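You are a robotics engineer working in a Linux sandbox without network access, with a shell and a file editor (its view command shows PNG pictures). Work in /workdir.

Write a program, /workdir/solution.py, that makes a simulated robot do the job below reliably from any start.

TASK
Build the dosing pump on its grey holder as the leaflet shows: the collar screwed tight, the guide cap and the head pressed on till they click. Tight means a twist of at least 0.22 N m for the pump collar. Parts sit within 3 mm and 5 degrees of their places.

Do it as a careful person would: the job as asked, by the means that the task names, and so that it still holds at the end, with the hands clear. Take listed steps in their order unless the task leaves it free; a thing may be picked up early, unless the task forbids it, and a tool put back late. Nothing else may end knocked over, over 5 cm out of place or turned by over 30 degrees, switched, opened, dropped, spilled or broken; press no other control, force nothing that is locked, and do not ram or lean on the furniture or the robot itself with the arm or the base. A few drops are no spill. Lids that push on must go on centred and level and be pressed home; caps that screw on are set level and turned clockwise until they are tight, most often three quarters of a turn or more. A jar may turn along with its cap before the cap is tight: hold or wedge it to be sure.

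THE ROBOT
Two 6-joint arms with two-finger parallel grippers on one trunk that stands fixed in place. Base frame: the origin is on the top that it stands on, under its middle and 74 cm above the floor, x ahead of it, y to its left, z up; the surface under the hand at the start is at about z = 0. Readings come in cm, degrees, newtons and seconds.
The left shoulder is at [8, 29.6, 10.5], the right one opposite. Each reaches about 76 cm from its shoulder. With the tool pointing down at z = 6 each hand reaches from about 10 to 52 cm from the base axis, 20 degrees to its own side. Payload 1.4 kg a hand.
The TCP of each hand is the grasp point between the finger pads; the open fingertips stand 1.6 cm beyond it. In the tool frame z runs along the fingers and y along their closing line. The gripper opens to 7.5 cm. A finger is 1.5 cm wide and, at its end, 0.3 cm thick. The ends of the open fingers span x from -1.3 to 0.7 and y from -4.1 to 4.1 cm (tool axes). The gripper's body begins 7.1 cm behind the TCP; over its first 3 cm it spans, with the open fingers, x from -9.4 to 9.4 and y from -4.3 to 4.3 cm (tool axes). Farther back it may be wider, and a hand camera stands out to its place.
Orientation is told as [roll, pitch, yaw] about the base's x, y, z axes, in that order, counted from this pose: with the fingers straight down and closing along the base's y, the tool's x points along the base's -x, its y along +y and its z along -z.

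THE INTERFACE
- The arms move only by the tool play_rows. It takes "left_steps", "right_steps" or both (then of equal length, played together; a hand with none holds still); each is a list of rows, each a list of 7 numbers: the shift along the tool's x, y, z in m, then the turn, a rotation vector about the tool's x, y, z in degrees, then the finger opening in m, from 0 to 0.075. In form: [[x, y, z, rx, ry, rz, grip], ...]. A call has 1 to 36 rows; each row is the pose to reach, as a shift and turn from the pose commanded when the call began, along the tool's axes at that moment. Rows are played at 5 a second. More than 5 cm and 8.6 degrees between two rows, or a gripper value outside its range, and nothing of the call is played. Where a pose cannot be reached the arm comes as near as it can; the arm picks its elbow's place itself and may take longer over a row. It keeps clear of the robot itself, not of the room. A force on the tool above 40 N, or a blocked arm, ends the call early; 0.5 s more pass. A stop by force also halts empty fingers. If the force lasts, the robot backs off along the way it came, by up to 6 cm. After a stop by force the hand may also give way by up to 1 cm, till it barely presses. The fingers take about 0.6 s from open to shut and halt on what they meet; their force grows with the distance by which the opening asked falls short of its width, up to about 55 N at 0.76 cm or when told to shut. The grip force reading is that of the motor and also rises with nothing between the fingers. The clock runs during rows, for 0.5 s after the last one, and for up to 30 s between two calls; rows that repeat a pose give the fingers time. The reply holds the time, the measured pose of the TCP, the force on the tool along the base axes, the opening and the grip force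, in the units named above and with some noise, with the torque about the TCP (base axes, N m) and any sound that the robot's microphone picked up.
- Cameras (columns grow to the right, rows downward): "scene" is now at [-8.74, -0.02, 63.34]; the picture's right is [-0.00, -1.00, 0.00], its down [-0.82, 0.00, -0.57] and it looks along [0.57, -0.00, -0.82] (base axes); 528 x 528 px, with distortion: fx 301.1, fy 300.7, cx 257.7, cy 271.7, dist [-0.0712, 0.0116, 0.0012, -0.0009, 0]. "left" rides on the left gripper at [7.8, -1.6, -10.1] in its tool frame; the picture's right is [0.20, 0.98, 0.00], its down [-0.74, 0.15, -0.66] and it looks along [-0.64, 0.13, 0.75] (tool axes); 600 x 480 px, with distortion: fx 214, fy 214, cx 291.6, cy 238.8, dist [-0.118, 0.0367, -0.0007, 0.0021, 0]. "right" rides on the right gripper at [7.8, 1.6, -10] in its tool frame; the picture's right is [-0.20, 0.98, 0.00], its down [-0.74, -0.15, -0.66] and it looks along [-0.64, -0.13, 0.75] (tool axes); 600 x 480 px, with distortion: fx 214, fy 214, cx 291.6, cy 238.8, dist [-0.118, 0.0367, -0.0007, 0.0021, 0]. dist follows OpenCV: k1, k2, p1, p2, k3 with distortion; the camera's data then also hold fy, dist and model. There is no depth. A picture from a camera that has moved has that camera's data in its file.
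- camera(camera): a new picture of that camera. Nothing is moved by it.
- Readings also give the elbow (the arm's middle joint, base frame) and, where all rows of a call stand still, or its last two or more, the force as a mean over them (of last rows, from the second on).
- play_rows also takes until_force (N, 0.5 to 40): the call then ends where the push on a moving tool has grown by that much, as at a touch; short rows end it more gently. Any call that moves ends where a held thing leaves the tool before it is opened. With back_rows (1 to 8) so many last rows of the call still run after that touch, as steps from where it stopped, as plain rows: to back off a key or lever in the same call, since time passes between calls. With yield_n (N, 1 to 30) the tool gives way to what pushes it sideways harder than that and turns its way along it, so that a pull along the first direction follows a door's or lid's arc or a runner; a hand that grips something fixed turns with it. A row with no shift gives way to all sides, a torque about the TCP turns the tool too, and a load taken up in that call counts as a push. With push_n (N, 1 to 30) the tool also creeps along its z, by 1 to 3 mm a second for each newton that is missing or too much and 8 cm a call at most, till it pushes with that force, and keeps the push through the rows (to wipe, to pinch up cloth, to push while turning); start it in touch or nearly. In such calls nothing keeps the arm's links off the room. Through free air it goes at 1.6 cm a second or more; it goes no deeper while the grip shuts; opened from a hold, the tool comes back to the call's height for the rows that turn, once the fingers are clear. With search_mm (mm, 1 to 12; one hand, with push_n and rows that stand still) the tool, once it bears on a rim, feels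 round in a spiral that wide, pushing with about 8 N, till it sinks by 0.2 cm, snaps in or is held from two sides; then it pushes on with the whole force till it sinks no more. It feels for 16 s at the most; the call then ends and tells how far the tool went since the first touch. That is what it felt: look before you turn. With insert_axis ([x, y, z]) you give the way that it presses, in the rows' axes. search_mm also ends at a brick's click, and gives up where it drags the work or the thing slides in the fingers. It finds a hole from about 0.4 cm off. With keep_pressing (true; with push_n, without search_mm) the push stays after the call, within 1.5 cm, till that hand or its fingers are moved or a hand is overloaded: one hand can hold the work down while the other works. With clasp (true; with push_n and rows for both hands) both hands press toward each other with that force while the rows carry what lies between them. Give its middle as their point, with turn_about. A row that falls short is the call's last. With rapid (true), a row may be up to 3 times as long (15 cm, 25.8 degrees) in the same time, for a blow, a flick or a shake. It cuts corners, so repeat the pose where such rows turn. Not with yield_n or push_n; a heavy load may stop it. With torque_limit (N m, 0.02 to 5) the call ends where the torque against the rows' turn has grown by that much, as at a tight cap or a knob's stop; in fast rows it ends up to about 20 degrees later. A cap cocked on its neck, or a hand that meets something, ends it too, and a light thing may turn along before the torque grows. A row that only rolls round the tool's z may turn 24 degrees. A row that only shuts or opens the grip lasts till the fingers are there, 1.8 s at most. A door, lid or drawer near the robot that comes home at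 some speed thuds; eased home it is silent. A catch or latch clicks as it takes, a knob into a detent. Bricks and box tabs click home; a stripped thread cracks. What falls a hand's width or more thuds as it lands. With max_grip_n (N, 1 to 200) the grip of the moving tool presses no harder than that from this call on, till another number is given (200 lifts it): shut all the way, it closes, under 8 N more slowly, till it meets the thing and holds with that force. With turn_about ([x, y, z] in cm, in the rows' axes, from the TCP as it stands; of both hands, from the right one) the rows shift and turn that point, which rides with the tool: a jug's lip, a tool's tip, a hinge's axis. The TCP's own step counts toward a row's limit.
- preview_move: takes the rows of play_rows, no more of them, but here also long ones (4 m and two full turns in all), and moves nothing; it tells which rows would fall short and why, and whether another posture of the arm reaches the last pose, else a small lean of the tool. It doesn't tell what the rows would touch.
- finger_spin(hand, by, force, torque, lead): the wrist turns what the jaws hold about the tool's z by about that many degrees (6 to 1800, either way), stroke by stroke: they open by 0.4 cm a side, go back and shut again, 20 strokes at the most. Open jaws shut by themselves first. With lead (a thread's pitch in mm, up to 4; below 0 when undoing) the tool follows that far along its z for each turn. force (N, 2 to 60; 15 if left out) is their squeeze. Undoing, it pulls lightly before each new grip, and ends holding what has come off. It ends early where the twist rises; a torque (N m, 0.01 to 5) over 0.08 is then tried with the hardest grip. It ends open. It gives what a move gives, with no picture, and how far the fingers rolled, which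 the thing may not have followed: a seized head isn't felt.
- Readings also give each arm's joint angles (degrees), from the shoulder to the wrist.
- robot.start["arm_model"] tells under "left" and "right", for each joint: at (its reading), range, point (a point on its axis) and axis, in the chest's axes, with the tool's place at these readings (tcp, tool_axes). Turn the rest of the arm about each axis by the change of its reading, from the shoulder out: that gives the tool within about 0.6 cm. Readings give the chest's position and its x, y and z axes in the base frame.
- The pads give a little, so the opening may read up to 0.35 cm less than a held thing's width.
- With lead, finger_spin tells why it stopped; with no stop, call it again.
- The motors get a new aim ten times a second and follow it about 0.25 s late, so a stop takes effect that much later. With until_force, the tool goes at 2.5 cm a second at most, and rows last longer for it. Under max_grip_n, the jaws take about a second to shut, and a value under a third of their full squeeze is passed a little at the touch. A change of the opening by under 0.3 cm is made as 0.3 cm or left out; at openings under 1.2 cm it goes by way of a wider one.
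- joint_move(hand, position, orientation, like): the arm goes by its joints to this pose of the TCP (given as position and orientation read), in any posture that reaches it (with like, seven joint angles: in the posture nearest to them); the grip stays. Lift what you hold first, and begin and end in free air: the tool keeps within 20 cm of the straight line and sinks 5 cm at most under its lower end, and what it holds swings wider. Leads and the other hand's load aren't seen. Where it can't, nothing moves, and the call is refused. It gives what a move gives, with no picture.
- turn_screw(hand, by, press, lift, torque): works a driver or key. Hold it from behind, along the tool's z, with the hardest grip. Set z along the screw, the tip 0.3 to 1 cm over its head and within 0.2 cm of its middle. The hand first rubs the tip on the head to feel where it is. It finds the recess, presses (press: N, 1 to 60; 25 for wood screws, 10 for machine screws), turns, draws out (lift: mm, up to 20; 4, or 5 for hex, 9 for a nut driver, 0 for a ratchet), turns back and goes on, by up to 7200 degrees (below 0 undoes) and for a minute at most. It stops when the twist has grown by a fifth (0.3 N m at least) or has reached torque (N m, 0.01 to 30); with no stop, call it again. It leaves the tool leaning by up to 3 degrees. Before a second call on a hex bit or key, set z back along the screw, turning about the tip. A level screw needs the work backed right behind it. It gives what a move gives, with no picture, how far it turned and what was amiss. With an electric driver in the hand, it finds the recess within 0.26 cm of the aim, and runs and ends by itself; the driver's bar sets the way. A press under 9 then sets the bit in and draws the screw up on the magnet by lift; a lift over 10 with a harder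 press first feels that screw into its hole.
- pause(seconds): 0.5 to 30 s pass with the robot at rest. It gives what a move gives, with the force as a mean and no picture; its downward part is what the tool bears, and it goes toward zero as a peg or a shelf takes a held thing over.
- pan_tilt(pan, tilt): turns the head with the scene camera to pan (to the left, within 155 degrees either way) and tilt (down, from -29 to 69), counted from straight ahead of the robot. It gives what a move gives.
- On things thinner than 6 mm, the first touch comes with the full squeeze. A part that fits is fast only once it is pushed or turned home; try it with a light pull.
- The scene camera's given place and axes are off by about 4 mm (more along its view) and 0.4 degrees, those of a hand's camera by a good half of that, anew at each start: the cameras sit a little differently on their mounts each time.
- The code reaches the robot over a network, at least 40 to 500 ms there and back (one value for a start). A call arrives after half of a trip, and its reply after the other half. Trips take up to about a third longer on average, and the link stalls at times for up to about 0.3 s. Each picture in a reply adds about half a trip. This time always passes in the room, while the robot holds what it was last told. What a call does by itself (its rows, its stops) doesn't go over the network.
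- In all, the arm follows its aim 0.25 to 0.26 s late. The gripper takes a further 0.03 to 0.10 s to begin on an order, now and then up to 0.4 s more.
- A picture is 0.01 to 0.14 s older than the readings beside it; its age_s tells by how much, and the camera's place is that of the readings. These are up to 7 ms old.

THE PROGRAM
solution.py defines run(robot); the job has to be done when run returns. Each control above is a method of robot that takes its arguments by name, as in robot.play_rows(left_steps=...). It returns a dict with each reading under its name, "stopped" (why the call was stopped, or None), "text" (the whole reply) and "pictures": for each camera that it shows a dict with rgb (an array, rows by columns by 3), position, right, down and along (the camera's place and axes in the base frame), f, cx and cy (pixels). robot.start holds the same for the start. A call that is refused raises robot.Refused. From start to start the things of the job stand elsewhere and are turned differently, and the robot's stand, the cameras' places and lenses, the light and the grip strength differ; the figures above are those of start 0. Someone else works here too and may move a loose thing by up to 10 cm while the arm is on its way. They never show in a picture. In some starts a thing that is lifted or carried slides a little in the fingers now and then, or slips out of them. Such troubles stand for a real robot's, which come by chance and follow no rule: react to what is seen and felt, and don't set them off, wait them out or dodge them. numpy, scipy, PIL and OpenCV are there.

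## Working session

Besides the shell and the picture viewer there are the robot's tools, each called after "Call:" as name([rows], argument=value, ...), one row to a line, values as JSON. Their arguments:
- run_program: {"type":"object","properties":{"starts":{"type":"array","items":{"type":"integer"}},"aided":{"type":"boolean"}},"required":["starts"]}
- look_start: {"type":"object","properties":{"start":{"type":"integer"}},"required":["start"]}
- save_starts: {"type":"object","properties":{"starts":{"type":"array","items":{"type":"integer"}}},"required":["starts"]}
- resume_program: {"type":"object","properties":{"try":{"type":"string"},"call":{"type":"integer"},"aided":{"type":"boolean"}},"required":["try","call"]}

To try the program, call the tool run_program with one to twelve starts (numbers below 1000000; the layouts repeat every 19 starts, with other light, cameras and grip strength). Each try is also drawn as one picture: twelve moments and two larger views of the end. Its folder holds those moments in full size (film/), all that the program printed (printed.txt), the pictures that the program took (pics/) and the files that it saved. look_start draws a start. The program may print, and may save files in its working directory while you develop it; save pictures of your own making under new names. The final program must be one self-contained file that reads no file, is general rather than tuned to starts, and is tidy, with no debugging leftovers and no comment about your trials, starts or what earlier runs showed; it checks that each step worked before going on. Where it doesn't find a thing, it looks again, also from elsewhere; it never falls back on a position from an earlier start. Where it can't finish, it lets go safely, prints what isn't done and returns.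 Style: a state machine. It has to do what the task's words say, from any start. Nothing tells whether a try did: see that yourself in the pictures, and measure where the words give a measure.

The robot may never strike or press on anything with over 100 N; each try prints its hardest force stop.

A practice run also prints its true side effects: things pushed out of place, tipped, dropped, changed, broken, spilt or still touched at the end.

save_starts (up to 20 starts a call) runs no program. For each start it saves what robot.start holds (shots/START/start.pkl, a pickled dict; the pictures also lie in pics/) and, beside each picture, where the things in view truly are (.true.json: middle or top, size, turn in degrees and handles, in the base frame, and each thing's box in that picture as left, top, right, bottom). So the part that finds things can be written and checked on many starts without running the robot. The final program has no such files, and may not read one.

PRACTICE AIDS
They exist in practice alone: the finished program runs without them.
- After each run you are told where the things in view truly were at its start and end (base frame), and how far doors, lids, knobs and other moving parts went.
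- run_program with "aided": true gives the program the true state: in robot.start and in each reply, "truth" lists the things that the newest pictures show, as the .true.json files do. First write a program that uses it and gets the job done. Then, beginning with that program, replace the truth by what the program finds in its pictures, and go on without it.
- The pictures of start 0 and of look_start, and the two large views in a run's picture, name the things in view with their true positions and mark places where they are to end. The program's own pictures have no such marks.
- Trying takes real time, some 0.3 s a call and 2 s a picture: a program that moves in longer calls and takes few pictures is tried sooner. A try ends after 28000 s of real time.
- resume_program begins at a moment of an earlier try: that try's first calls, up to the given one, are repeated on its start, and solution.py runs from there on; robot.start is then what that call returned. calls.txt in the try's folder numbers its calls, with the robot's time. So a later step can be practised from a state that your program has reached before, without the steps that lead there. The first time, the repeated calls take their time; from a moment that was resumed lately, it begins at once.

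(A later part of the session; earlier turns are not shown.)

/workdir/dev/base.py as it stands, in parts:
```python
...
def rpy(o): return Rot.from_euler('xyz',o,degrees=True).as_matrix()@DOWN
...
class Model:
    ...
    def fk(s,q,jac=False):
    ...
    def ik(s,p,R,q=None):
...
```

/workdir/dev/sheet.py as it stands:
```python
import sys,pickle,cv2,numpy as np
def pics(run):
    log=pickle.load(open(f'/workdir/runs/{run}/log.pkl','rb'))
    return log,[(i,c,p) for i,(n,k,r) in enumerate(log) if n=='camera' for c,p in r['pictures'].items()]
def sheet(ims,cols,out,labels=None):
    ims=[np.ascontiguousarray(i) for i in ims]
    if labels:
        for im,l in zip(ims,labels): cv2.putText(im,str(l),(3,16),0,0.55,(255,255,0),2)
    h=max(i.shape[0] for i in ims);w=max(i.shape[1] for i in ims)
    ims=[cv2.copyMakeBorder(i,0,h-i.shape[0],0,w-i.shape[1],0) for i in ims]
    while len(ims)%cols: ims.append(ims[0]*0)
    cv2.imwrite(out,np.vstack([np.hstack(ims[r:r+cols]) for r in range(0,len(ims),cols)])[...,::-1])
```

View /workdir/start0/pics/000_scene.png

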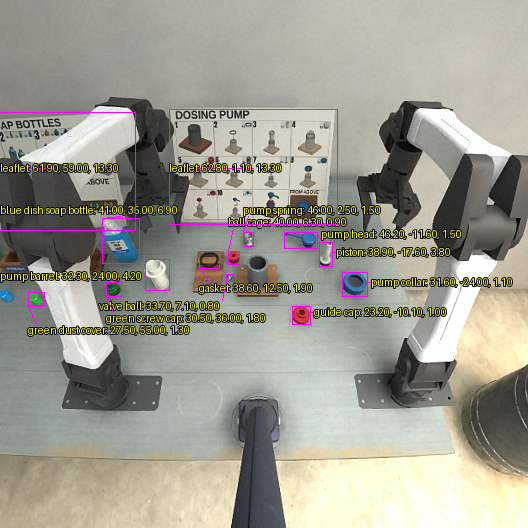

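```bash
cd /workdir; ls view | head -80; python -c "
import json
d=json.load(open('shots/0/pics/000_scene.true.json'))
for t in d['things']: print(t)
print({k:v for k,v in d.items() if k!='things'})
"; cat dev/lay.py; python dev/lay.py | head -40
```

```text
a.png
b.png
lay0.png
lay1.png
{'name': 'gasket', 'centre': [38.6, 12.5, 1.9], 'size': [4.9, 4.9, 0.4], 'yaw': -97.0, 'tilt': 0, 'foot_top_z': [1.7, 2.1], 'box': [199, 251, 219, 268]}
{'name': 'pump barrel', 'centre': [32.3, 24.0, 4.2], 'size': [4.9, 4.9, 8.4], 'yaw': 87.0, 'tilt': 0, 'foot_top_z': [0.0, 8.4], 'box': [145, 259, 169, 290]}
{'name': 'valve ball', 'centre': [33.7, 7.1, 0.8], 'size': [1.6, 1.6, 1.6], 'yaw': 131.0, 'tilt': 114, 'foot_top_z': [-0.5, 2.1], 'box': [226, 274, 233, 281]}
{'name': 'ball cage', 'centre': [40.0, 6.3, 0.9], 'size': [3.0, 3.0, 1.8], 'yaw': 180.0, 'tilt': 0, 'foot_top_z': [0.0, 1.8], 'box': [228, 251, 239, 264]}
{'name': 'pump spring', 'centre': [46.0, 2.5, 1.5], 'size': [2.6, 2.6, 3.0], 'yaw': 0.0, 'tilt': 0, 'foot_top_z': [0.0, 3.0], 'box': [243, 232, 253, 246]}
{'name': 'piston', 'centre': [38.9, -17.6, 3.8], 'size': [3.0, 3.0, 7.6], 'yaw': -49.0, 'tilt': 0, 'foot_top_z': [0.0, 7.6], 'box': [319, 242, 332, 266]}
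{'name': 'pump collar', 'centre': [31.6, -24.0, 1.1], 'size': [5.7, 5.7, 2.1], 'yaw': 85.0, 'tilt': 0, 'foot_top_z': [0.0, 2.1], 'box': [342, 272, 367, 296]}
{'name': 'guide cap', 'centre': [23.2, -10.1, 1.0], 'size': [4.2, 4.2, 2.0], 'yaw': -100.0, 'tilt': 0, 'foot_top_z': [0.0, 2.0], 'box': [292, 306, 310, 324]}
{'name': 'pump head', 'centre': [46.2, -11.6, 1.5], 'size': [9.0, 4.0, 2.9], 'yaw': 69.0, 'tilt': 0, 'foot_top_z': [0.0, 2.9], 'box': [284, 232, 317, 248]}
{'name': 'blue dish soap bottle', 'centre': [41.0, 35.0, 6.9], 'size': [5.6, 3.6, 13.8], 'yaw': -83.0, 'tilt': 0, 'foot_top_z': [0.0, 13.8], 'box': [102, 218, 139, 263]}
{'name': 'green screw cap', 'centre': [30.5, 36.0, 1.8], 'size': [3.1, 3.1, 3.6], 'yaw': -90.0, 'tilt': 0, 'foot_top_z': [0.0, 3.6], 'box': [106, 282, 121, 296]}
{'name': 'blue nozzle', 'centre': [27.5, 42.0, 0.9], 'size': [1.7, 1.7, 1.7], 'yaw': -90.0, 'tilt': 0, 'foot_top_z': [0.0, 1.7]}
{'name': 'yellow nozzle', 'centre': [28.5, 48.0, 0.9], 'size': [1.7, 1.7, 1.7], 'yaw': -90.0, 'tilt': 0, 'foot_top_z': [0.0, 1.7]}
{'name': 'leaflet', 'centre': [62.8, 1.1, 13.3], 'size': [42.0, 19.3, 26.5], 'yaw': -91.0, 'tilt': 0, 'foot_top_z': [0.0, 26.5], 'box': [169, 109, 337, 224]}
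{'name': 'green dust cover', 'centre': [27.5, 55.0, 1.3], 'size': [2.6, 2.6, 2.5], 'yaw': -90.0, 'tilt': 0, 'foot_top_z': [0.0, 2.5], 'box': [28, 292, 44, 306]}
{'name': 'leaflet', 'centre': [61.9, 59.0, 13.3], 'size': [42.0, 19.3, 26.5], 'yaw': -90.0, 'tilt': 0, 'foot_top_z': [0.0, 26.5], 'box': [-28, 112, 135, 230]}
{'time_s': 0.0}
import json,pickle,numpy as np,cv2
names=['gasket','pump barrel','valve ball','ball cage','pump spring','piston','pump collar','guide cap','pump head','leaflet']
allnames=set()
for s in range(19):
    th={}
    for c in ['scene','left','right']:
        for t in json.load(open(f'shots/{s}/pics/000_{c}.true.json'))['things']:
            allnames.add(t['name'])
            if t['name']=='leaflet' and t['centre'][1]>40: continue
            th[t['name']]=t
    print(s,' | '.join(f"{n.split()[-1]} {th[n]['centre'][0]:.0f},{th[n]['centre'][1]:.0f}"+(f" y{th[n]['yaw']:.0f}" if n in('pump head','leaflet') else '') if n in th else n+' -' for n in names))
    print('    others',[(n,t['centre']) for n,t in th.items() if n not in names][:3], {n:(th[n]['size'],th[n]['tilt']) for n in names if n in th and s<2})
print(allnames)
ims=[]
for s in range(19):
    d=pickle.load(open(f'shots/{s}/start.pkl','rb'))
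    ims.append(d['pictures']['scene']['rgb'][80:380,60:460])
ims.append(ims[0]*0)
for k in range(2):
    g=np.vstack([np.hstack(ims[k*10+r*4:k*10+r*4+4]) if len(ims[k*10+r*4:k*10+r*4+4])==4 else np.hstack(ims[-4:]) for r in range(3)])
    cv2.imwrite(f'view/lay{k}.png',g[...,::-1])
0 gasket 39,12 | barrel 32,24 | ball 34,7 | cage 40,6 | spring 46,2 | piston 39,-18 | collar 32,-24 | cap 23,-10 | head 46,-12 y69 | leaflet 63,1 y-91
    others [('blue dish soap bottle', [41.0, 35.0, 6.9]), ('green screw cap', [30.5, 36.0, 1.8]), ('blue nozzle', [27.5, 42.0, 0.9])] {'gasket': ([4.9, 4.9, 0.4], 0), 'pump barrel': ([4.9, 4.9, 8.4], 0), 'valve ball': ([1.6, 1.6, 1.6], 114), 'ball cage': ([3.0, 3.0, 1.8], 0), 'pump spring': ([2.6, 2.6, 3.0], 0), 'piston': ([3.0, 3.0, 7.6], 0), 'pump collar': ([5.7, 5.7, 2.1], 0), 'guide cap': ([4.2, 4.2, 2.0], 0), 'pump head': ([9.0, 4.0, 2.9], 0), 'leaflet': ([42.0, 19.3, 26.5], 0)}
1 gasket 40,12 | barrel 18,1 | ball 42,0 | cage 28,19 | spring 40,-27 | piston 35,21 | collar 18,-8 | cap 17,-16 | head 35,-14 y70 | leaflet 61,-12 y-91
    others [('blue dish soap bottle', [41.0, 35.0, 6.9]), ('green screw cap', [30.5, 36.0, 1.8]), ('blue nozzle', [27.5, 42.0, 0.9])] {'gasket': ([4.9, 4.9, 0.4], 0), 'pump barrel': ([4.9, 4.9, 8.4], 0), 'valve ball': ([1.6, 1.6, 1.6], 0), 'ball cage': ([3.0, 3.0, 1.8], 0), 'pump spring': ([2.6, 2.6, 3.0], 0), 'piston': ([3.0, 3.0, 7.6], 0), 'pump collar': ([5.7, 5.7, 2.1], 0), 'guide cap': ([4.2, 4.2, 2.0], 0), 'pump head': ([9.0, 4.0, 2.9], 0), 'leaflet': ([42.0, 19.3, 26.5], 0)}
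2 gasket 40,13 | barrel 44,5 | ball 24,23 | cage 32,-10 | spring 39,21 | piston 32,-27 | collar 40,-11 | cap 41,-30 | head 24,-19 y135 | leaflet 61,-2 y-96
    others [('green screw cap', [30.5, 36.0, 1.8]), ('blue dish soap bottle', [41.0, 35.0, 6.9]), ('blue nozzle', [27.5, 42.0, 0.9])] {}
3 gasket 34,7 | barrel 19,28 | ball 34,24 | cage 42,-4 | spring 44,-11 | piston 13,-7 | collar 42,7 | cap 26,-16 | head 38,-23 y173 | leaflet 57,-9 y-90
    others [('blue dish soap bottle', [36.0, 30.0, 6.9]), ('green screw cap', [25.5, 31.0, 1.8]), ('blue nozzle', [22.5, 37.0, 0.9])] {}
4 gasket 39,12 | barrel 22,6 | ball 43,18 | cage 50,21 | spring 23,-1 | piston 47,4 | collar 37,-26 | cap 47,-26 | head 38,-14 y24 | leaflet 62,-5 y-91
    others [('blue dish soap bottle', [41.0, 35.0, 6.9]), ('green screw cap', [30.5, 36.0, 1.8]), ('blue nozzle', [27.5, 42.0, 0.9])] {}
5 gasket 39,12 | barrel 27,22 | ball 45,1 | cage 19,10 | spring 32,-12 | piston 23,-27 | collar 22,-10 | cap 42,-11 | head 44,-30 y120 | leaflet 61,-1 y-92
    others [('blue dish soap bottle', [41.0, 35.0, 6.9]), ('green screw cap', [30.5, 36.0, 1.8]), ('blue nozzle', [27.5, 42.0, 0.9])] {}
6 gasket 39,8 | barrel 36,14 | ball 28,20 | cage 21,4 | spring 34,-27 | piston 32,-34 | collar 24,-20 | cap 43,-19 | head 16,-16 y-84 | leaflet 62,-7 y-88
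    others [('blue dish soap bottle', [40.9, 29.9, 6.9]), ('green screw cap', [30.5, 31.0, 1.8]), ('blue nozzle', [27.5, 37.0, 0.9])] {}
7 gasket 34,8 | barrel 11,-1 | ball 28,24 | cage 32,17 | spring 35,-27 | piston 42,13 | collar 15,-11 | cap 23,-18 | head 39,-11 y170 | leaflet 57,-9 y-90
    others [('blue dish soap bottle', [36.0, 30.0, 6.9]), ('green screw cap', [25.5, 31.0, 1.8]), ('blue nozzle', [22.5, 37.0, 0.9])] {}
8 gasket 39,12 | barrel 17,15 | ball 46,5 | cage 48,22 | spring 30,-20 | piston 24,2 | collar 24,-12 | cap 41,-10 | head 39,-33 y-6 | leaflet 61,-9 y-92
    others [('green screw cap', [30.5, 36.0, 1.8]), ('blue dish soap bottle', [41.0, 35.0, 6.9]), ('blue nozzle', [27.5, 42.0, 0.9])] {}
9 gasket 39,12 | barrel 22,13 | ball 44,-5 | cage 43,4 | spring 40,-30 | piston 40,-22 | collar 24,-17 | cap 21,-2 | head 38,-7 y66 | leaflet 63,6 y-89
    others [('green screw cap', [30.5, 36.0, 1.8]), ('blue dish soap bottle', [41.0, 35.0, 6.9]), ('blue nozzle', [27.5, 42.0, 0.9])] {}
10 gasket 38,13 | barrel 47,8 | ball 47,28 | cage 35,24 | spring 18,-19 | piston 44,-4 | collar 33,-13 | cap 24,5 | head 44,-22 y162 | leaflet 62,-6 y-89
    others [('blue dish soap bottle', [41.0, 35.0, 6.9]), ('green screw cap', [30.5, 36.0, 1.8]), ('blue nozzle', [27.5, 42.0, 0.9])] {}
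11 gasket 39,8 | barrel 24,7 | ball 45,-9 | cage 34,20 | spring 48,12 | piston 27,18 | collar 31,-18 | cap 22,-26 | head 46,-26 y82 | leaflet 63,-10 y-90
    others [('blue dish soap bottle', [40.9, 30.0, 6.9]), ('green screw cap', [30.5, 31.0, 1.8]), ('blue nozzle', [27.5, 37.0, 0.9])] {}
12 gasket 39,12 | barrel 46,5 | ball 35,19 | cage 24,17 | spring 38,-28 | piston 44,-1 | collar 21,2 | cap 43,-9 | head 31,-19 y-90 | leaflet 62,-4 y-89
    others [('blue dish soap bottle', [41.0, 35.0, 6.9]), ('green screw cap', [30.5, 36.0, 1.8]), ('blue nozzle', [27.5, 42.0, 0.9])] {}
13 gasket 38,12 | barrel 46,2 | ball 32,20 | cage 32,22 | spring 23,-4 | piston 40,-26 | collar 44,-11 | cap 32,-28 | head 27,-17 y-35 | leaflet 62,-4 y-90
    others [('blue dish soap bottle', [41.0, 35.0, 6.9]), ('green screw cap', [30.5, 36.0, 1.8]), ('blue nozzle', [27.5, 42.0, 0.9])] {}
14 gasket 38,12 | barrel 27,6 | ball 23,18 | cage 35,30 | spring 47,4 | piston 41,-12 | collar 36,-21 | cap 30,-28 | head 19,3 y90 | leaflet 62,-5 y-90
    others [('green screw cap', [30.5, 36.0, 1.8]), ('blue dish soap bottle', [41.0, 35.0, 6.9]), ('blue nozzle', [27.5, 42.0, 0.9])] {}
15 gasket 39,12 | barrel 53,23 | ball 44,8 | cage 48,16 | spring 43,-3 | piston 40,-21 | collar 22,10 | cap 17,-16 | head 34,-10 y82 | leaflet 60,-8 y-92
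    others [('blue dish soap bottle', [41.0, 35.0, 6.9]), ('green screw cap', [30.5, 36.0, 1.8]), ('blue nozzle', [27.5, 42.0, 0.9])] {}
16 gasket 38,8 | barrel 36,17 | ball 48,10 | cage 47,6 | spring 43,-14 | piston 24,-13 | collar 28,-30 | cap 18,-2 | head 9,-9 y148 | leaflet 63,-9 y-91
    others [('blue dish soap bottle', [41.0, 30.0, 6.9]), ('green screw cap', [30.5, 31.0, 1.8]), ('blue nozzle', [27.5, 37.0, 0.9])] {}
17 gasket 39,12 | barrel 14,3 | ball 49,-15 | cage 44,-8 | spring 22,-1 | piston 50,8 | collar 42,-16 | cap 43,3 | head 27,-15 y112 | leaflet 63,-6 y-90
    others [('blue dish soap bottle', [41.0, 35.0, 6.9]), ('green screw cap', [30.5, 36.0, 1.8]), ('blue nozzle', [27.5, 42.0, 0.9])] {}
18 gasket 38,12 | barrel 30,25 | ball 49,21 | cage 14,12 | spring 28,-9 | piston 42,-9 | collar 28,-18 | cap 43,-2 | head 42,-21 y126 | leaflet 62,-8 y-90
    others [('blue dish soap bottle', [41.0, 35.0, 6.9]), ('green screw cap', [30.5, 36.0, 1.8]), ('blue nozzle', [27.5, 42.0, 0.9])] {}
{'blue nozzle', 'pump head', 'green screw cap', 'guide cap', 'valve ball', 'pump barrel', 'blue dish soap bottle', 'gasket', 'green dust cover', 'pump spring', 'yellow nozzle', 'piston', 'pump collar', 'ball cage', 'leaflet'}
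```

```bash
cd /workdir/dev; cat t6.py; echo; cat t4.py; python t6.py | tail -45; python - <<'E'
import pickle
d=pickle.load(open('/workdir/shots/0/start.pkl','rb'))
print({k:v for k,v in d.items() if k not in('pictures','text')})
print({k:v for k,v in d['pictures']['left'].items() if k!='rgb'})
log=pickle.load(open('/workdir/runs/005_start0/log.pkl','rb'))
for n,k,r in log[1:6]:
    print(n,{a:b for a,b in r.items() if a not in('pictures',)})
E
```

```text
from lib import *
ims=[]
for h in('right','left'):
    E=[]
    for s in range(19):
        d=pickle.load(open(f'/workdir/shots/{s}/start.pkl','rb')); p=d['pictures'][h]
        v=View(p,TP); m=Pose(d[h+'_position'],tool_axes(*d[h+'_orientation'])).inverse()*v.stated
        v.pose=m; F=Body('f',Pose(),finger_solids(7.5))
        v.hidden[290:]=1
        r=fit([v],[F],[Prior(v,m,.3,.3)],spans=(8,6,4,3,2))
        e=m.step_to(v.pose); E.append(np.r_[e[:3],np.degrees(e[3:]),r[v,F][0],v.pose.p])
        if s in(0,3): v.hidden[:]=0; ims.append(overlay(v,[F],2.4,box=[130,180,480,350],span=4))
    E=np.array(E); print(h,E[:6],'\nmean',E.mean(0),'\nsd',E.std(0))
sheet(ims,2,'/workdir/view/a.png')
print([pickle.load(open(f'/workdir/shots/{s}/start.pkl','rb'))['pictures']['scene']['f'] for s in range(6)])

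from lib import *
from base import Model
from scipy.optimize import least_squares
log,P=pics('005_start0'); D={i:(c,p) for i,c,p in P}
VP,BP=pickle.load(open('fit5b.pkl','rb'))
for h in ('right','left'):
    M=Model(log[0][2],h); data=[]
    for i,(c,p) in D.items():
        if c!=h: continue
        T,r=tool_of(log,i,h); v=View(p,TP); q=np.array(r[h+'_joint angles'])[[0,1,3,4,5,6]]
        m0=tool_of(log,0,h)[0].inverse()*View(log[0][2]['pictures'][h],TP).stated; T=v.stated*m0.inverse(); fk=Pose(*M.fk(q)); q2=M.ik(T.p,T.R,q)[0]
        data.append((i,q2,T.inverse()*v.stated,Pose(*VP[i]),fk.step_to(T)))
    print(h,'fk err max',np.abs([d[4] for d in data]).max(0)*[1,1,1,57,57,57],'mount sd',np.std([d[2].p for d in data],0))
    def res(x,full=False):
        out=[]
        for i,q,mount,true,_ in data:
            p,R,J=M.fk(q,True); tau=J[2]/30
            dq=x[:6].copy(); dq[1:4]+=x[12:15]*tau[1:4]
            e=(Pose(*M.fk(q+dq))*mount*Pose(x[6:9],turn(np.radians(x[9:12])))).step_to(true); out.append(e*[1,1,1,57.3,57.3,57.3])
        out=np.array(out)
        if full: return out
        return np.r_[(out/[.1,.1,.1,.3,.3,.3]).ravel(),x[:6]/3,x[6:9]/.2,x[9:12]/.3,x[12:]/sag]
    for sag in (1e-3,2):
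        x=least_squares(res,np.zeros(15)).x; print(' dq',x[:6],'mount',x[6:12],'sag',x[12:]); print('  rms',res(x,True).std(0))
right [[ -0.01   0.08  -0.13  -0.04  -0.6    0.11   0.89   7.77   1.72 -10.24]
 [  0.21   0.07  -0.2    0.01  -0.6    0.1    0.8    8.09   1.71 -10.31]
 [  0.28  -0.01   0.13  -0.19  -0.51   0.2    0.87   8.13   1.53 -10.  ]
 [  0.1    0.12   0.21  -0.33  -0.17   0.12   0.44   7.89   1.77  -9.92]
 [  0.06  -0.11   0.36   0.1   -0.59   0.03   0.92   7.83   1.51  -9.74]
 [ -0.03   0.11  -0.07  -0.02  -0.55   0.08   0.87   7.85   1.7  -10.17]] 
mean [  0.1    0.04   0.11   0.01  -0.58   0.07   0.84   7.92   1.66 -10.  ] 
sd [0.19 0.1  0.2  0.13 0.14 0.07 0.1  0.19 0.1  0.2 ]
left [[  0.32  -0.23  -0.29  -0.09  -0.55  -0.1    0.86   8.1   -1.77 -10.34]
 [  0.2    0.24  -0.29  -0.27  -0.63  -0.06   0.88   8.1   -1.51 -10.32]
 [  0.    -0.05   0.02  -0.49  -0.59   0.09   0.75   7.76  -1.76 -10.  ]
 [  0.02  -0.02   0.    -0.52  -0.6    0.16   0.82   7.85  -1.57 -10.04]
 [  0.03   0.05   0.13  -0.29  -0.48   0.03   0.87   7.8   -1.41  -9.91]
 [  0.26  -0.24  -0.07  -0.11  -0.55  -0.03   0.89   7.98  -1.97 -10.12]] 
mean [  0.24   0.01  -0.15  -0.25  -0.55  -0.02   0.86   8.03  -1.65 -10.19] 
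sd [0.17 0.18 0.21 0.13 0.06 0.08 0.04 0.16 0.19 0.21]
[301.1, 279.2, 299.0, 251.6, 308.2, 272.0]
{'stopped': None, 'time_s': 0.0, 'left_position': [38.79, 22.03, 13.91], 'left_orientation': [-0.7, 0.4, -0.4], 'left_force': [0.5, -0.4, -0.7], 'left_ft_torque': [-0.01, -0.03, -0.02], 'left_opening': 7.5, 'left_finger_force': 0.0, 'left_joint angles': [11.8, 25.0, 0.0, 70.8, 84.5, 89.2, 11.4], 'left_elbow': [18.9, 27.3, 34.38], 'right_position': [39.82, -29.45, 12.49], 'right_orientation': [0.8, 0.5, 0.5], 'right_force': [-0.7, -0.6, 0.7], 'right_ft_torque': [0.01, -0.03, 0.03], 'right_opening': 7.5, 'right_finger_force': 0.1, 'right_joint angles': [0.6, 25.3, 0.0, 73.6, 81.5, 89.2, 0.1], 'right_elbow': [19.3, -29.89, 34.41], 'chest position': [0.01, 0.02, 10.48], 'chest axes': [[1.0, 0.0, 0.0], [0.0, 1.0, 0.0], [0.0, 0.0, 1.0]], 'head pan, tilt': [-0.1, 55.2], 'arm_model': {'left': {'at': [11.81, 25.04, 0.0, 70.77, 84.46, 89.22, 11.43], 'range': [[-148.0, 173.0], [-88.0, 118.0], [0.0, 0.0], [2.0, 175.0], [-88.0, 88.0], [2.0, 178.0], [-118.0, 118.0]], 'point': [[6.0, 30.0, -4.09], [7.96, 29.59, 0.0], [7.96, 29.59, 0.0], [18.9, 27.3, 23.92], [43.35, 22.19, 27.41], [47.18, 21.39, 19.99], [43.29, 22.15, 16.48]], 'axis': [[0.0, 0.0, -1.0], [0.2047, 0.9788, 0.0], [0.0, 0.0, 0.0], [0.2047, 0.9788, 0.0], [0.2047, 0.9788, 0.0], [0.9788, -0.2047, -0.0048], [0.0075, 0.0123, 0.9999]], 'slides': [False, False, False, False, False, False, False], 'tcp': [38.79, 22.02, 3.41], 'tool_axes': [[-1.0, 0.0066, 0.0074], [0.0065, 0.9999, -0.0123], [-0.0075, -0.0123, -0.9999]]}, 'right': {'at': [0.57, 25.32, 0.0, 73.62, 81.52, 89.24, 0.07], 'range': [[-148.0, 173.0], [-88.0, 118.0], [0.0, 0.0], [2.0, 175.0], [-88.0, 88.0], [2.0, 178.0], [-118.0, 118.0]], 'point': [[6.0, -30.0, -4.09], [8.0, -29.98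, 0.0], [8.0, -29.98, 0.0], [19.29, -29.86, 23.87], [44.42, -29.61, 25.99], [48.31, -29.58, 18.56], [44.34, -29.57, 15.06]], 'axis': [[0.0, 0.0, 1.0], [-0.01, 1.0, 0.0], [0.0, 0.0, 0.0], [-0.01, 1.0, 0.0], [-0.01, 1.0, 0.0], [-0.9999, -0.01, 0.0079], [-0.008, 0.0131, -0.9999]], 'slides': [False, False, False, False, False, False, False], 'tcp': [39.83, -29.44, 2.0], 'tool_axes': [[-0.9999, -0.0088, 0.0079], [-0.0087, 0.9999, 0.0132], [-0.008, 0.0131, -0.9999]]}}}
{'position': array([31.07, 20.66, 24.03]), 'right': array([-0.1966,  0.9805, -0.0112]), 'down': array([0.7443, 0.1566, 0.6492]), 'along': array([ 0.6383,  0.1193, -0.7605]), 'f': 214.0, 'cx': 291.6, 'cy': 238.8, 'fy': 214.0, 'dist': array([-0.118 ,  0.0367, -0.0007,  0.0021,  0.    ]), 'model': 'radial', 'age_s': 0.036}
joint_move {'stopped': None, 'text': 'time_s: 1.3\nleft_position: [38.8, 22.04, 13.91]\nleft_orientation: [-0.7, 0.4, -0.4]\nleft_force: [-0.3, 0.1, 0.8]\nleft_ft_torque: [0.02, -0.03, 0.01]\nleft_opening: 7.5\nleft_finger_force: 0.1\nleft_joint angles: [11.8, 25.0, 0.0, 70.8, 84.4, 89.2, 11.4]\nleft_elbow: [18.9, 27.3, 34.38]\nright_position: [32.41, -28.02, 18.42]\nright_orientation: [0.6, -18.6, 3.8]\nright_force: [0.8, 0.3, 1.3]\nright_ft_torque: [0.07, 0.1, -0.06]\nright_opening: 7.5\nright_finger_force: 0.0\nright_joint angles: [3.9, -7.7, 0.0, 97.9, 71.2, 89.4, 0.1]\nright_elbow: [4.5, -30.09, 36.69]\nchest position: [0.01, 0.02, 10.48]\nchest axes: [[1.0, 0.0, 0.0], [0.0, 1.0, 0.0], [0.0, 0.0, 1.0]]\nhead pan, tilt: [-0.1, 55.2]', 'time_s': 1.3, 'left_position': [38.8, 22.04, 13.91], 'left_orientation': [-0.7, 0.4, -0.4], 'left_force': [-0.3, 0.1, 0.8], 'left_ft_torque': [0.02, -0.03, 0.01], 'left_opening': 7.5, 'left_finger_force': 0.1, 'left_joint angles': [11.8, 25.0, 0.0, 70.8, 84.4,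 89.2, 11.4], 'left_elbow': [18.9, 27.3, 34.38], 'right_position': [32.41, -28.02, 18.42], 'right_orientation': [0.6, -18.6, 3.8], 'right_force': [0.8, 0.3, 1.3], 'right_ft_torque': [0.07, 0.1, -0.06], 'right_opening': 7.5, 'right_finger_force': 0.0, 'right_joint angles': [3.9, -7.7, 0.0, 97.9, 71.2, 89.4, 0.1], 'right_elbow': [4.5, -30.09, 36.69], 'chest position': [0.01, 0.02, 10.48], 'chest axes': [[1.0, 0.0, 0.0], [0.0, 1.0, 0.0], [0.0, 0.0, 1.0]], 'head pan, tilt': [-0.1, 55.2], 'truth': [{'name': 'gasket', 'centre': [38.6, 12.5, 1.9], 'size': [4.9, 4.9, 0.4], 'yaw': -97.0, 'tilt': 0, 'foot_top_z': [1.7, 2.1]}, {'name': 'pump barrel', 'centre': [32.3, 24.0, 4.2], 'size': [4.9, 4.9, 8.4], 'yaw': 87.0, 'tilt': 0, 'foot_top_z': [0.0, 8.4]}, {'name': 'valve ball', 'centre': [33.7, 7.1, 0.8], 'size': [1.6, 1.6, 1.6], 'yaw': 131.0, 'tilt': 114, 'foot_top_z': [-0.5, 2.1]}, {'name': 'ball cage', 'centre': [40.0, 6.3, 0.9], 'size': [3.0, 3.0, 1.8], 'yaw': 180.0, 'tilt': 0, 'foot_top_z': [0.0, 1.8]}, {'name': 'pump spring', 'centre': [46.0, 2.5, 1.5], 'size': [2.6, 2.6, 3.0], 'yaw': 0.0, 'tilt': 0, 'foot_top_z': [0.0, 3.0]}, {'name': 'piston', 'centre': [38.9, -17.6, 3.8], 'size': [3.0, 3.0, 7.6], 'yaw': -49.0, 'tilt': 0, 'foot_top_z': [0.0, 7.6]}, {'name': 'pump collar', 'centre': [31.6, -24.0, 1.1], 'size': [5.7, 5.7, 2.1], 'yaw': 85.0, 'tilt': 0, 'foot_top_z': [0.0, 2.1]}, {'name': 'guide cap', 'centre': [23.2, -10.1, 1.0], 'size': [4.2, 4.2, 2.0], 'yaw': -100.0, 'tilt': 0, 'foot_top_z': [0.0, 2.0]}, {'name': 'pump head', 'centre': [46.2, -11.6, 1.5], 'size': [9.0, 4.0, 2.9], 'yaw': 69.0, 'tilt': 0, 'foot_top_z': [0.0, 2.9]}, {'name': 'blue dish soap bottle', 'centre': [41.0, 35.0, 6.9], 'size': [5.6, 3.6, 13.8], 'yaw': -83.0, 'tilt': 0, 'foot_top_z': [0.0, 13.8]}, {'name':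 'green screw cap', 'centre': [30.5, 36.0, 1.8], 'size': [3.1, 3.1, 3.6], 'yaw': -90.0, 'tilt': 0, 'foot_top_z': [0.0, 3.6]}, {'name': 'blue nozzle', 'centre': [27.5, 42.0, 0.9], 'size': [1.7, 1.7, 1.7], 'yaw': -90.0, 'tilt': 0, 'foot_top_z': [0.0, 1.7]}, {'name': 'yellow nozzle', 'centre': [28.5, 48.0, 0.9], 'size': [1.7, 1.7, 1.7], 'yaw': -90.0, 'tilt': 0, 'foot_top_z': [0.0, 1.7]}, {'name': 'leaflet', 'centre': [62.8, 1.1, 13.3], 'size': [42.0, 19.3, 26.5], 'yaw': -91.0, 'tilt': 0, 'foot_top_z': [0.0, 26.5]}, {'name': 'green dust cover', 'centre': [27.5, 55.0, 1.3], 'size': [2.6, 2.6, 2.5], 'yaw': -90.0, 'tilt': 0, 'foot_top_z': [0.0, 2.5]}, {'name': 'leaflet', 'centre': [61.9, 59.0, 13.3], 'size': [42.0, 19.3, 26.5], 'yaw': -90.0, 'tilt': 0, 'foot_top_z': [0.0, 26.5]}]}
joint_move {'stopped': None, 'text': 'time_s: 2.8\nleft_position: [29.39, 22.04, 18.41]\nleft_orientation: [-1.5, -18.6, -13.1]\nleft_force: [0.8, 0.3, 1.6]\nleft_ft_torque: [-0.07, 0.06, 0.04]\nleft_opening: 7.5\nleft_finger_force: 0.1\nleft_joint angles: [18.0, -11.4, 0.0, 101.0, 71.8, 90.1, 4.6]\nleft_elbow: [2.88, 31.0, 36.4]\nright_position: [32.88, -27.97, 18.24]\nright_orientation: [0.5, -19.6, 4.2]\nright_force: [2.3, 1.2, 2.8]\nright_ft_torque: [0.06, 0.05, -0.04]\nright_opening: 7.5\nright_finger_force: 0.1\nright_joint angles: [4.0, -7.7, 0.0, 98.5, 69.6, 89.4, -0.2]\nright_elbow: [4.4, -30.11, 36.71]\nchest position: [0.01, 0.02, 10.48]\nchest axes: [[1.0, 0.0001, 0.0], [-0.0001, 1.0, 0.0], [0.0, 0.0, 1.0]]\nhead pan, tilt: [-0.1, 55.2]', 'time_s': 2.8, 'left_position': [29.39, 22.04, 18.41], 'left_orientation': [-1.5, -18.6, -13.1], 'left_force': [0.8, 0.3, 1.6], 'left_ft_torque': [-0.07, 0.06, 0.04], 'left_opening': 7.5, 'left_finger_force': 0.1, 'left_joint angles': [18.0, -11.4, 0.0, 101.0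, 71.8, 90.1, 4.6], 'left_elbow': [2.88, 31.0, 36.4], 'right_position': [32.88, -27.97, 18.24], 'right_orientation': [0.5, -19.6, 4.2], 'right_force': [2.3, 1.2, 2.8], 'right_ft_torque': [0.06, 0.05, -0.04], 'right_opening': 7.5, 'right_finger_force': 0.1, 'right_joint angles': [4.0, -7.7, 0.0, 98.5, 69.6, 89.4, -0.2], 'right_elbow': [4.4, -30.11, 36.71], 'chest position': [0.01, 0.02, 10.48], 'chest axes': [[1.0, 0.0001, 0.0], [-0.0001, 1.0, 0.0], [0.0, 0.0, 1.0]], 'head pan, tilt': [-0.1, 55.2], 'truth': [{'name': 'gasket', 'centre': [38.6, 12.5, 1.9], 'size': [4.9, 4.9, 0.4], 'yaw': -97.0, 'tilt': 0, 'foot_top_z': [1.7, 2.1]}, {'name': 'pump barrel', 'centre': [32.3, 24.0, 4.2], 'size': [4.9, 4.9, 8.4], 'yaw': 87.0, 'tilt': 0, 'foot_top_z': [0.0, 8.4]}, {'name': 'valve ball', 'centre': [33.7, 7.1, 0.8], 'size': [1.6, 1.6, 1.6], 'yaw': 131.0, 'tilt': 114, 'foot_top_z': [-0.5, 2.1]}, {'name': 'ball cage', 'centre': [40.0, 6.3, 0.9], 'size': [3.0, 3.0, 1.8], 'yaw': 180.0, 'tilt': 0, 'foot_top_z': [0.0, 1.8]}, {'name': 'pump spring', 'centre': [46.0, 2.5, 1.5], 'size': [2.6, 2.6, 3.0], 'yaw': 0.0, 'tilt': 0, 'foot_top_z': [0.0, 3.0]}, {'name': 'piston', 'centre': [38.9, -17.6, 3.8], 'size': [3.0, 3.0, 7.6], 'yaw': -49.0, 'tilt': 0, 'foot_top_z': [0.0, 7.6]}, {'name': 'pump collar', 'centre': [31.6, -24.0, 1.1], 'size': [5.7, 5.7, 2.1], 'yaw': 85.0, 'tilt': 0, 'foot_top_z': [0.0, 2.1]}, {'name': 'guide cap', 'centre': [23.2, -10.1, 1.0], 'size': [4.2, 4.2, 2.0], 'yaw': -100.0, 'tilt': 0, 'foot_top_z': [0.0, 2.0]}, {'name': 'pump head', 'centre': [46.2, -11.6, 1.5], 'size': [9.0, 4.0, 2.9], 'yaw': 69.0, 'tilt': 0, 'foot_top_z': [0.0, 2.9]}, {'name': 'blue dish soap bottle', 'centre': [41.0, 35.0, 6.9], 'size': [5.6, 3.6, 13.8], 'yaw': -83.0, 'tilt': 0, 'foot_top_z': [0.0, 13.8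]}, {'name': 'green screw cap', 'centre': [30.5, 36.0, 1.8], 'size': [3.1, 3.1, 3.6], 'yaw': -90.0, 'tilt': 0, 'foot_top_z': [0.0, 3.6]}, {'name': 'blue nozzle', 'centre': [27.5, 42.0, 0.9], 'size': [1.7, 1.7, 1.7], 'yaw': -90.0, 'tilt': 0, 'foot_top_z': [0.0, 1.7]}, {'name': 'yellow nozzle', 'centre': [28.5, 48.0, 0.9], 'size': [1.7, 1.7, 1.7], 'yaw': -90.0, 'tilt': 0, 'foot_top_z': [0.0, 1.7]}, {'name': 'green dust cover', 'centre': [27.5, 55.0, 1.3], 'size': [2.6, 2.6, 2.5], 'yaw': -90.0, 'tilt': 0, 'foot_top_z': [0.0, 2.5]}, {'name': 'leaflet', 'centre': [62.8, 1.1, 13.3], 'size': [42.0, 19.3, 26.5], 'yaw': -91.0, 'tilt': 0, 'foot_top_z': [0.0, 26.5]}]}
play_rows {'stopped': None, 'text': "time_s: 4.2\nleft_position: [29.95, 21.92, 18.36]\nleft_orientation: [-1.0, -19.9, -13.8]\nleft_force: [1.3, 0.6, 1.4]\nleft_ft_torque: [-0.06, 0.03, 0.02]\nleft_opening: 7.5\nleft_finger_force: 0.0\nleft_joint angles: [18.2, -11.5, 0.0, 101.3, 70.3, 90.6, 4.2]\nleft_elbow: [2.88, 31.0, 36.4]\nright_position: [31.2, -24.29, 14.84]\nright_orientation: [0.6, -22.9, 12.6]\nright_force: [1.3, -0.9, 1.2]\nright_ft_torque: [-0.02, 0.05, -0.02]\nright_opening: 7.5\nright_finger_force: 0.1\nright_joint angles: [12.4, -14.3, 0.0, 112.1, 59.3, 89.3, -0.2]\nright_elbow: [1.6, -30.98, 36.08]\nright joints allow a turn about the tool's z of: [120.0, -120.0]\nchest position: [0.01, 0.02, 10.48]\nchest axes: [[1.0, 0.0, 0.0], [0.0, 1.0, 0.0], [0.0, 0.0, 1.0]]\nhead pan, tilt: [-0.1, 55.2]", 'time_s': 4.2, 'left_position': [29.95, 21.92, 18.36], 'left_orientation': [-1.0, -19.9, -13.8], 'left_force': [1.3, 0.6, 1.4], 'left_ft_torque': [-0.06, 0.03, 0.02], 'left_opening': 7.5, 'left_finger_force': 0.0, 'left_joint angles': [18.2, -11.5, 0.0, 101.3, 70.3, 90.6, 4.2], 'left_elbow': [2.88, 31.0, 36.4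], 'right_position': [31.2, -24.29, 14.84], 'right_orientation': [0.6, -22.9, 12.6], 'right_force': [1.3, -0.9, 1.2], 'right_ft_torque': [-0.02, 0.05, -0.02], 'right_opening': 7.5, 'right_finger_force': 0.1, 'right_joint angles': [12.4, -14.3, 0.0, 112.1, 59.3, 89.3, -0.2], 'right_elbow': [1.6, -30.98, 36.08], "right joints allow a turn about the tool's z of": [120.0, -120.0], 'chest position': [0.01, 0.02, 10.48], 'chest axes': [[1.0, 0.0, 0.0], [0.0, 1.0, 0.0], [0.0, 0.0, 1.0]], 'head pan, tilt': [-0.1, 55.2], 'truth': [{'name': 'gasket', 'centre': [38.6, 12.5, 1.9], 'size': [4.9, 4.9, 0.4], 'yaw': -97.0, 'tilt': 0, 'foot_top_z': [1.7, 2.1]}, {'name': 'pump barrel', 'centre': [32.3, 24.0, 4.2], 'size': [4.9, 4.9, 8.4], 'yaw': 87.0, 'tilt': 0, 'foot_top_z': [0.0, 8.4]}, {'name': 'valve ball', 'centre': [33.7, 7.1, 0.8], 'size': [1.6, 1.6, 1.6], 'yaw': 131.0, 'tilt': 114, 'foot_top_z': [-0.5, 2.1]}, {'name': 'ball cage', 'centre': [40.0, 6.3, 0.9], 'size': [3.0, 3.0, 1.8], 'yaw': 180.0, 'tilt': 0, 'foot_top_z': [0.0, 1.8]}, {'name': 'pump spring', 'centre': [46.0, 2.5, 1.5], 'size': [2.6, 2.6, 3.0], 'yaw': 0.0, 'tilt': 0, 'foot_top_z': [0.0, 3.0]}, {'name': 'piston', 'centre': [38.9, -17.6, 3.8], 'size': [3.0, 3.0, 7.6], 'yaw': -49.0, 'tilt': 0, 'foot_top_z': [0.0, 7.6]}, {'name': 'pump collar', 'centre': [31.6, -24.0, 1.1], 'size': [5.7, 5.7, 2.1], 'yaw': 85.0, 'tilt': 0, 'foot_top_z': [0.0, 2.1]}, {'name': 'guide cap', 'centre': [23.2, -10.1, 1.0], 'size': [4.2, 4.2, 2.0], 'yaw': -100.0, 'tilt': 0, 'foot_top_z': [0.0, 2.0]}, {'name': 'pump head', 'centre': [46.2, -11.6, 1.5], 'size': [9.0, 4.0, 2.9], 'yaw': 69.0, 'tilt': 0, 'foot_top_z': [0.0, 2.9]}, {'name': 'blue dish soap bottle', 'centre': [41.0, 35.0, 6.9], 'size': [5.6, 3.6, 13.8], 'yaw': -83.0, 'tilt': 0, 'foot_top_z':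 [0.0, 13.8]}, {'name': 'green screw cap', 'centre': [30.5, 36.0, 1.8], 'size': [3.1, 3.1, 3.6], 'yaw': -90.0, 'tilt': 0, 'foot_top_z': [0.0, 3.6]}, {'name': 'blue nozzle', 'centre': [27.5, 42.0, 0.9], 'size': [1.7, 1.7, 1.7], 'yaw': -90.0, 'tilt': 0, 'foot_top_z': [0.0, 1.7]}, {'name': 'yellow nozzle', 'centre': [28.5, 48.0, 0.9], 'size': [1.7, 1.7, 1.7], 'yaw': -90.0, 'tilt': 0, 'foot_top_z': [0.0, 1.7]}, {'name': 'green dust cover', 'centre': [27.5, 55.0, 1.3], 'size': [2.6, 2.6, 2.5], 'yaw': -90.0, 'tilt': 0, 'foot_top_z': [0.0, 2.5]}, {'name': 'leaflet', 'centre': [62.8, 1.1, 13.3], 'size': [42.0, 19.3, 26.5], 'yaw': -91.0, 'tilt': 0, 'foot_top_z': [0.0, 26.5]}]}
play_rows {'stopped': None, 'text': "time_s: 5.9\nleft_position: [29.95, 21.92, 18.35]\nleft_orientation: [-0.9, -19.9, -13.8]\nleft_force: [0.8, 0.1, 1.9]\nleft_ft_torque: [0.0, 0.05, -0.01]\nleft_opening: 7.5\nleft_finger_force: 0.1\nleft_joint angles: [18.3, -11.5, 0.0, 101.3, 70.3, 90.6, 4.2]\nleft_elbow: [2.88, 31.0, 36.4]\nright_position: [33.73, -23.44, 5.3]\nright_orientation: [0.5, -4.0, 13.2]\nright_force: [-2.4, -1.4, -2.0]\nright_ft_torque: [0.02, 0.08, 0.04]\nright_opening: 7.5\nright_finger_force: 0.1\nright_joint angles: [13.0, 10.7, 0.0, 108.8, 56.5, 89.4, -0.2]\nright_elbow: [12.7, -28.4, 36.4]\nright joints allow a turn about the tool's z of: [120.0, -120.0]\nchest position: [0.01, 0.02, 10.48]\nchest axes: [[1.0, 0.0, 0.0], [0.0, 1.0, 0.0], [0.0, 0.0, 1.0]]\nhead pan, tilt: [-0.1, 55.2]", 'time_s': 5.9, 'left_position': [29.95, 21.92, 18.35], 'left_orientation': [-0.9, -19.9, -13.8], 'left_force': [0.8, 0.1, 1.9], 'left_ft_torque': [0.0, 0.05, -0.01], 'left_opening': 7.5, 'left_finger_force': 0.1, 'left_joint angles': [18.3, -11.5, 0.0, 101.3, 70.3, 90.6, 4.2], 'left_elbow': [2.88, 31.0,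 36.4], 'right_position': [33.73, -23.44, 5.3], 'right_orientation': [0.5, -4.0, 13.2], 'right_force': [-2.4, -1.4, -2.0], 'right_ft_torque': [0.02, 0.08, 0.04], 'right_opening': 7.5, 'right_finger_force': 0.1, 'right_joint angles': [13.0, 10.7, 0.0, 108.8, 56.5, 89.4, -0.2], 'right_elbow': [12.7, -28.4, 36.4], "right joints allow a turn about the tool's z of": [120.0, -120.0], 'chest position': [0.01, 0.02, 10.48], 'chest axes': [[1.0, 0.0, 0.0], [0.0, 1.0, 0.0], [0.0, 0.0, 1.0]], 'head pan, tilt': [-0.1, 55.2], 'truth': [{'name': 'gasket', 'centre': [38.6, 12.5, 1.9], 'size': [4.9, 4.9, 0.4], 'yaw': -97.0, 'tilt': 0, 'foot_top_z': [1.7, 2.1]}, {'name': 'pump barrel', 'centre': [32.3, 24.0, 4.2], 'size': [4.9, 4.9, 8.4], 'yaw': 87.0, 'tilt': 0, 'foot_top_z': [0.0, 8.4]}, {'name': 'valve ball', 'centre': [33.7, 7.1, 0.8], 'size': [1.6, 1.6, 1.6], 'yaw': 131.0, 'tilt': 114, 'foot_top_z': [-0.5, 2.1]}, {'name': 'ball cage', 'centre': [40.0, 6.3, 0.9], 'size': [3.0, 3.0, 1.8], 'yaw': 180.0, 'tilt': 0, 'foot_top_z': [0.0, 1.8]}, {'name': 'pump spring', 'centre': [46.0, 2.5, 1.5], 'size': [2.6, 2.6, 3.0], 'yaw': 0.0, 'tilt': 0, 'foot_top_z': [0.0, 3.0]}, {'name': 'piston', 'centre': [38.9, -17.6, 3.8], 'size': [3.0, 3.0, 7.6], 'yaw': -49.0, 'tilt': 0, 'foot_top_z': [0.0, 7.6]}, {'name': 'pump collar', 'centre': [31.6, -24.0, 1.1], 'size': [5.7, 5.7, 2.1], 'yaw': 85.0, 'tilt': 0, 'foot_top_z': [0.0, 2.1]}, {'name': 'guide cap', 'centre': [23.2, -10.1, 1.0], 'size': [4.2, 4.2, 2.0], 'yaw': -100.0, 'tilt': 0, 'foot_top_z': [0.0, 2.0]}, {'name': 'pump head', 'centre': [46.2, -11.6, 1.5], 'size': [9.0, 4.0, 2.9], 'yaw': 69.0, 'tilt': 0, 'foot_top_z': [0.0, 2.9]}, {'name': 'blue dish soap bottle', 'centre': [41.0, 35.0, 6.9], 'size': [5.6, 3.6, 13.8], 'yaw': -83.0, 'tilt': 0, 'foot_top_z':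 [0.0, 13.8]}, {'name': 'green screw cap', 'centre': [30.5, 36.0, 1.8], 'size': [3.1, 3.1, 3.6], 'yaw': -90.0, 'tilt': 0, 'foot_top_z': [0.0, 3.6]}, {'name': 'blue nozzle', 'centre': [27.5, 42.0, 0.9], 'size': [1.7, 1.7, 1.7], 'yaw': -90.0, 'tilt': 0, 'foot_top_z': [0.0, 1.7]}, {'name': 'yellow nozzle', 'centre': [28.5, 48.0, 0.9], 'size': [1.7, 1.7, 1.7], 'yaw': -90.0, 'tilt': 0, 'foot_top_z': [0.0, 1.7]}, {'name': 'green dust cover', 'centre': [27.5, 55.0, 1.3], 'size': [2.6, 2.6, 2.5], 'yaw': -90.0, 'tilt': 0, 'foot_top_z': [0.0, 2.5]}, {'name': 'leaflet', 'centre': [62.8, 1.1, 13.3], 'size': [42.0, 19.3, 26.5], 'yaw': -91.0, 'tilt': 0, 'foot_top_z': [0.0, 26.5]}]}
camera {'stopped': None, 'text': 'taken', 'taken': '', 'truth': [{'name': 'gasket', 'centre': [38.6, 12.5, 1.9], 'size': [4.9, 4.9, 0.4], 'yaw': -97.0, 'tilt': 0, 'foot_top_z': [1.7, 2.1]}, {'name': 'pump barrel', 'centre': [32.3, 24.0, 4.2], 'size': [4.9, 4.9, 8.4], 'yaw': 87.0, 'tilt': 0, 'foot_top_z': [0.0, 8.4]}, {'name': 'valve ball', 'centre': [33.7, 7.1, 0.8], 'size': [1.6, 1.6, 1.6], 'yaw': 131.0, 'tilt': 114, 'foot_top_z': [-0.5, 2.1]}, {'name': 'ball cage', 'centre': [40.0, 6.3, 0.9], 'size': [3.0, 3.0, 1.8], 'yaw': 180.0, 'tilt': 0, 'foot_top_z': [0.0, 1.8]}, {'name': 'pump spring', 'centre': [46.0, 2.5, 1.5], 'size': [2.6, 2.6, 3.0], 'yaw': 0.0, 'tilt': 0, 'foot_top_z': [0.0, 3.0]}, {'name': 'piston', 'centre': [38.9, -17.6, 3.8], 'size': [3.0, 3.0, 7.6], 'yaw': -49.0, 'tilt': 0, 'foot_top_z': [0.0, 7.6]}, {'name': 'pump collar', 'centre': [31.6, -24.0, 1.1], 'size': [5.7, 5.7, 2.1], 'yaw': 85.0, 'tilt': 0, 'foot_top_z': [0.0, 2.1]}, {'name': 'guide cap', 'centre': [23.2, -10.1, 1.0], 'size': [4.2, 4.2, 2.0], 'yaw': -100.0, 'tilt': 0, 'foot_top_z': [0.0, 2.0]}, {'name': 'pump head', 'centre': [46.2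, -11.6, 1.5], 'size': [9.0, 4.0, 2.9], 'yaw': 69.0, 'tilt': 0, 'foot_top_z': [0.0, 2.9]}, {'name': 'blue dish soap bottle', 'centre': [41.0, 35.0, 6.9], 'size': [5.6, 3.6, 13.8], 'yaw': -83.0, 'tilt': 0, 'foot_top_z': [0.0, 13.8]}, {'name': 'green screw cap', 'centre': [30.5, 36.0, 1.8], 'size': [3.1, 3.1, 3.6], 'yaw': -90.0, 'tilt': 0, 'foot_top_z': [0.0, 3.6]}, {'name': 'blue nozzle', 'centre': [27.5, 42.0, 0.9], 'size': [1.7, 1.7, 1.7], 'yaw': -90.0, 'tilt': 0, 'foot_top_z': [0.0, 1.7]}, {'name': 'yellow nozzle', 'centre': [28.5, 48.0, 0.9], 'size': [1.7, 1.7, 1.7], 'yaw': -90.0, 'tilt': 0, 'foot_top_z': [0.0, 1.7]}, {'name': 'leaflet', 'centre': [62.8, 1.1, 13.3], 'size': [42.0, 19.3, 26.5], 'yaw': -91.0, 'tilt': 0, 'foot_top_z': [0.0, 26.5]}, {'name': 'green dust cover', 'centre': [27.5, 55.0, 1.3], 'size': [2.6, 2.6, 2.5], 'yaw': -90.0, 'tilt': 0, 'foot_top_z': [0.0, 2.5]}]}
```

```bash
cd /workdir/dev; ls ../runs; python - <<'E'
from lib import *
from base import Model,rpy
for run in ('006_start0','007_start0'):
  try: log=pickle.load(open(f'/workdir/runs/{run}/log.pkl','rb'))
  except Exception as e: print(e); continue
  for h in('left','right'):
    M=Model(log[0][2],h); E=[];T=[]
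    for n,k,r in log:
        if n!='play_rows' or h+'_steps' not in k or r['stopped']: continue
        q=np.array(r[h+'_joint angles'])[[0,1,3,4,5,6]]
        q=M.ik(np.array(r[h+'_position']),rpy(r[h+'_orientation']),q)[0]; qc=M.ik(*k['cmd'][h],q)[0]
        J=M.fk(q,True)[2]; W=np.r_[np.array(r[h+'_force'])/100,r[h+'_ft_torque']]
        E.append(qc-q);T.append(J.T@W)
    if len(E)<8: continue
    E=np.array(E);T=np.array(T); print(run,h,len(E))
    for j in range(6):
        a,b=np.polyfit(np.radians(E[:,j]),T[:,j],1); print(j,'k',round(a,1),'bias deg',round(np.degrees(-b/a),2),'r',np.corrcoef(E[:,j],T[:,j])[0,1].round(2),'e pct',np.percentile(E[:,j],[5,25,50,75,95]))
E
```

```text
002_start1
003_start0
004_start0
005_start0
006_start0
007_start0
007_start0 right 37
0 k -42.9 bias deg 0.0 r -0.61 e pct [-0.27 -0.15  0.02  0.1   0.27]
1 k -0.5 bias deg 14.21 r -0.01 e pct [-1.3  -0.29 -0.19  0.65  0.93]
2 k -60.8 bias deg -0.05 r -0.83 e pct [-1.1  -0.7  -0.1   0.13  0.81]
3 k 14.7 bias deg -0.28 r 0.28 e pct [-0.93 -0.16 -0.05  0.09  1.04]
4 k 5.3 bias deg 0.11 r 0.29 e pct [-0.41 -0.06 -0.01  0.21  0.64]
5 k -4.7 bias deg 0.04 r -0.64 e pct [-0.68 -0.14 -0.03  0.23  0.69]
```

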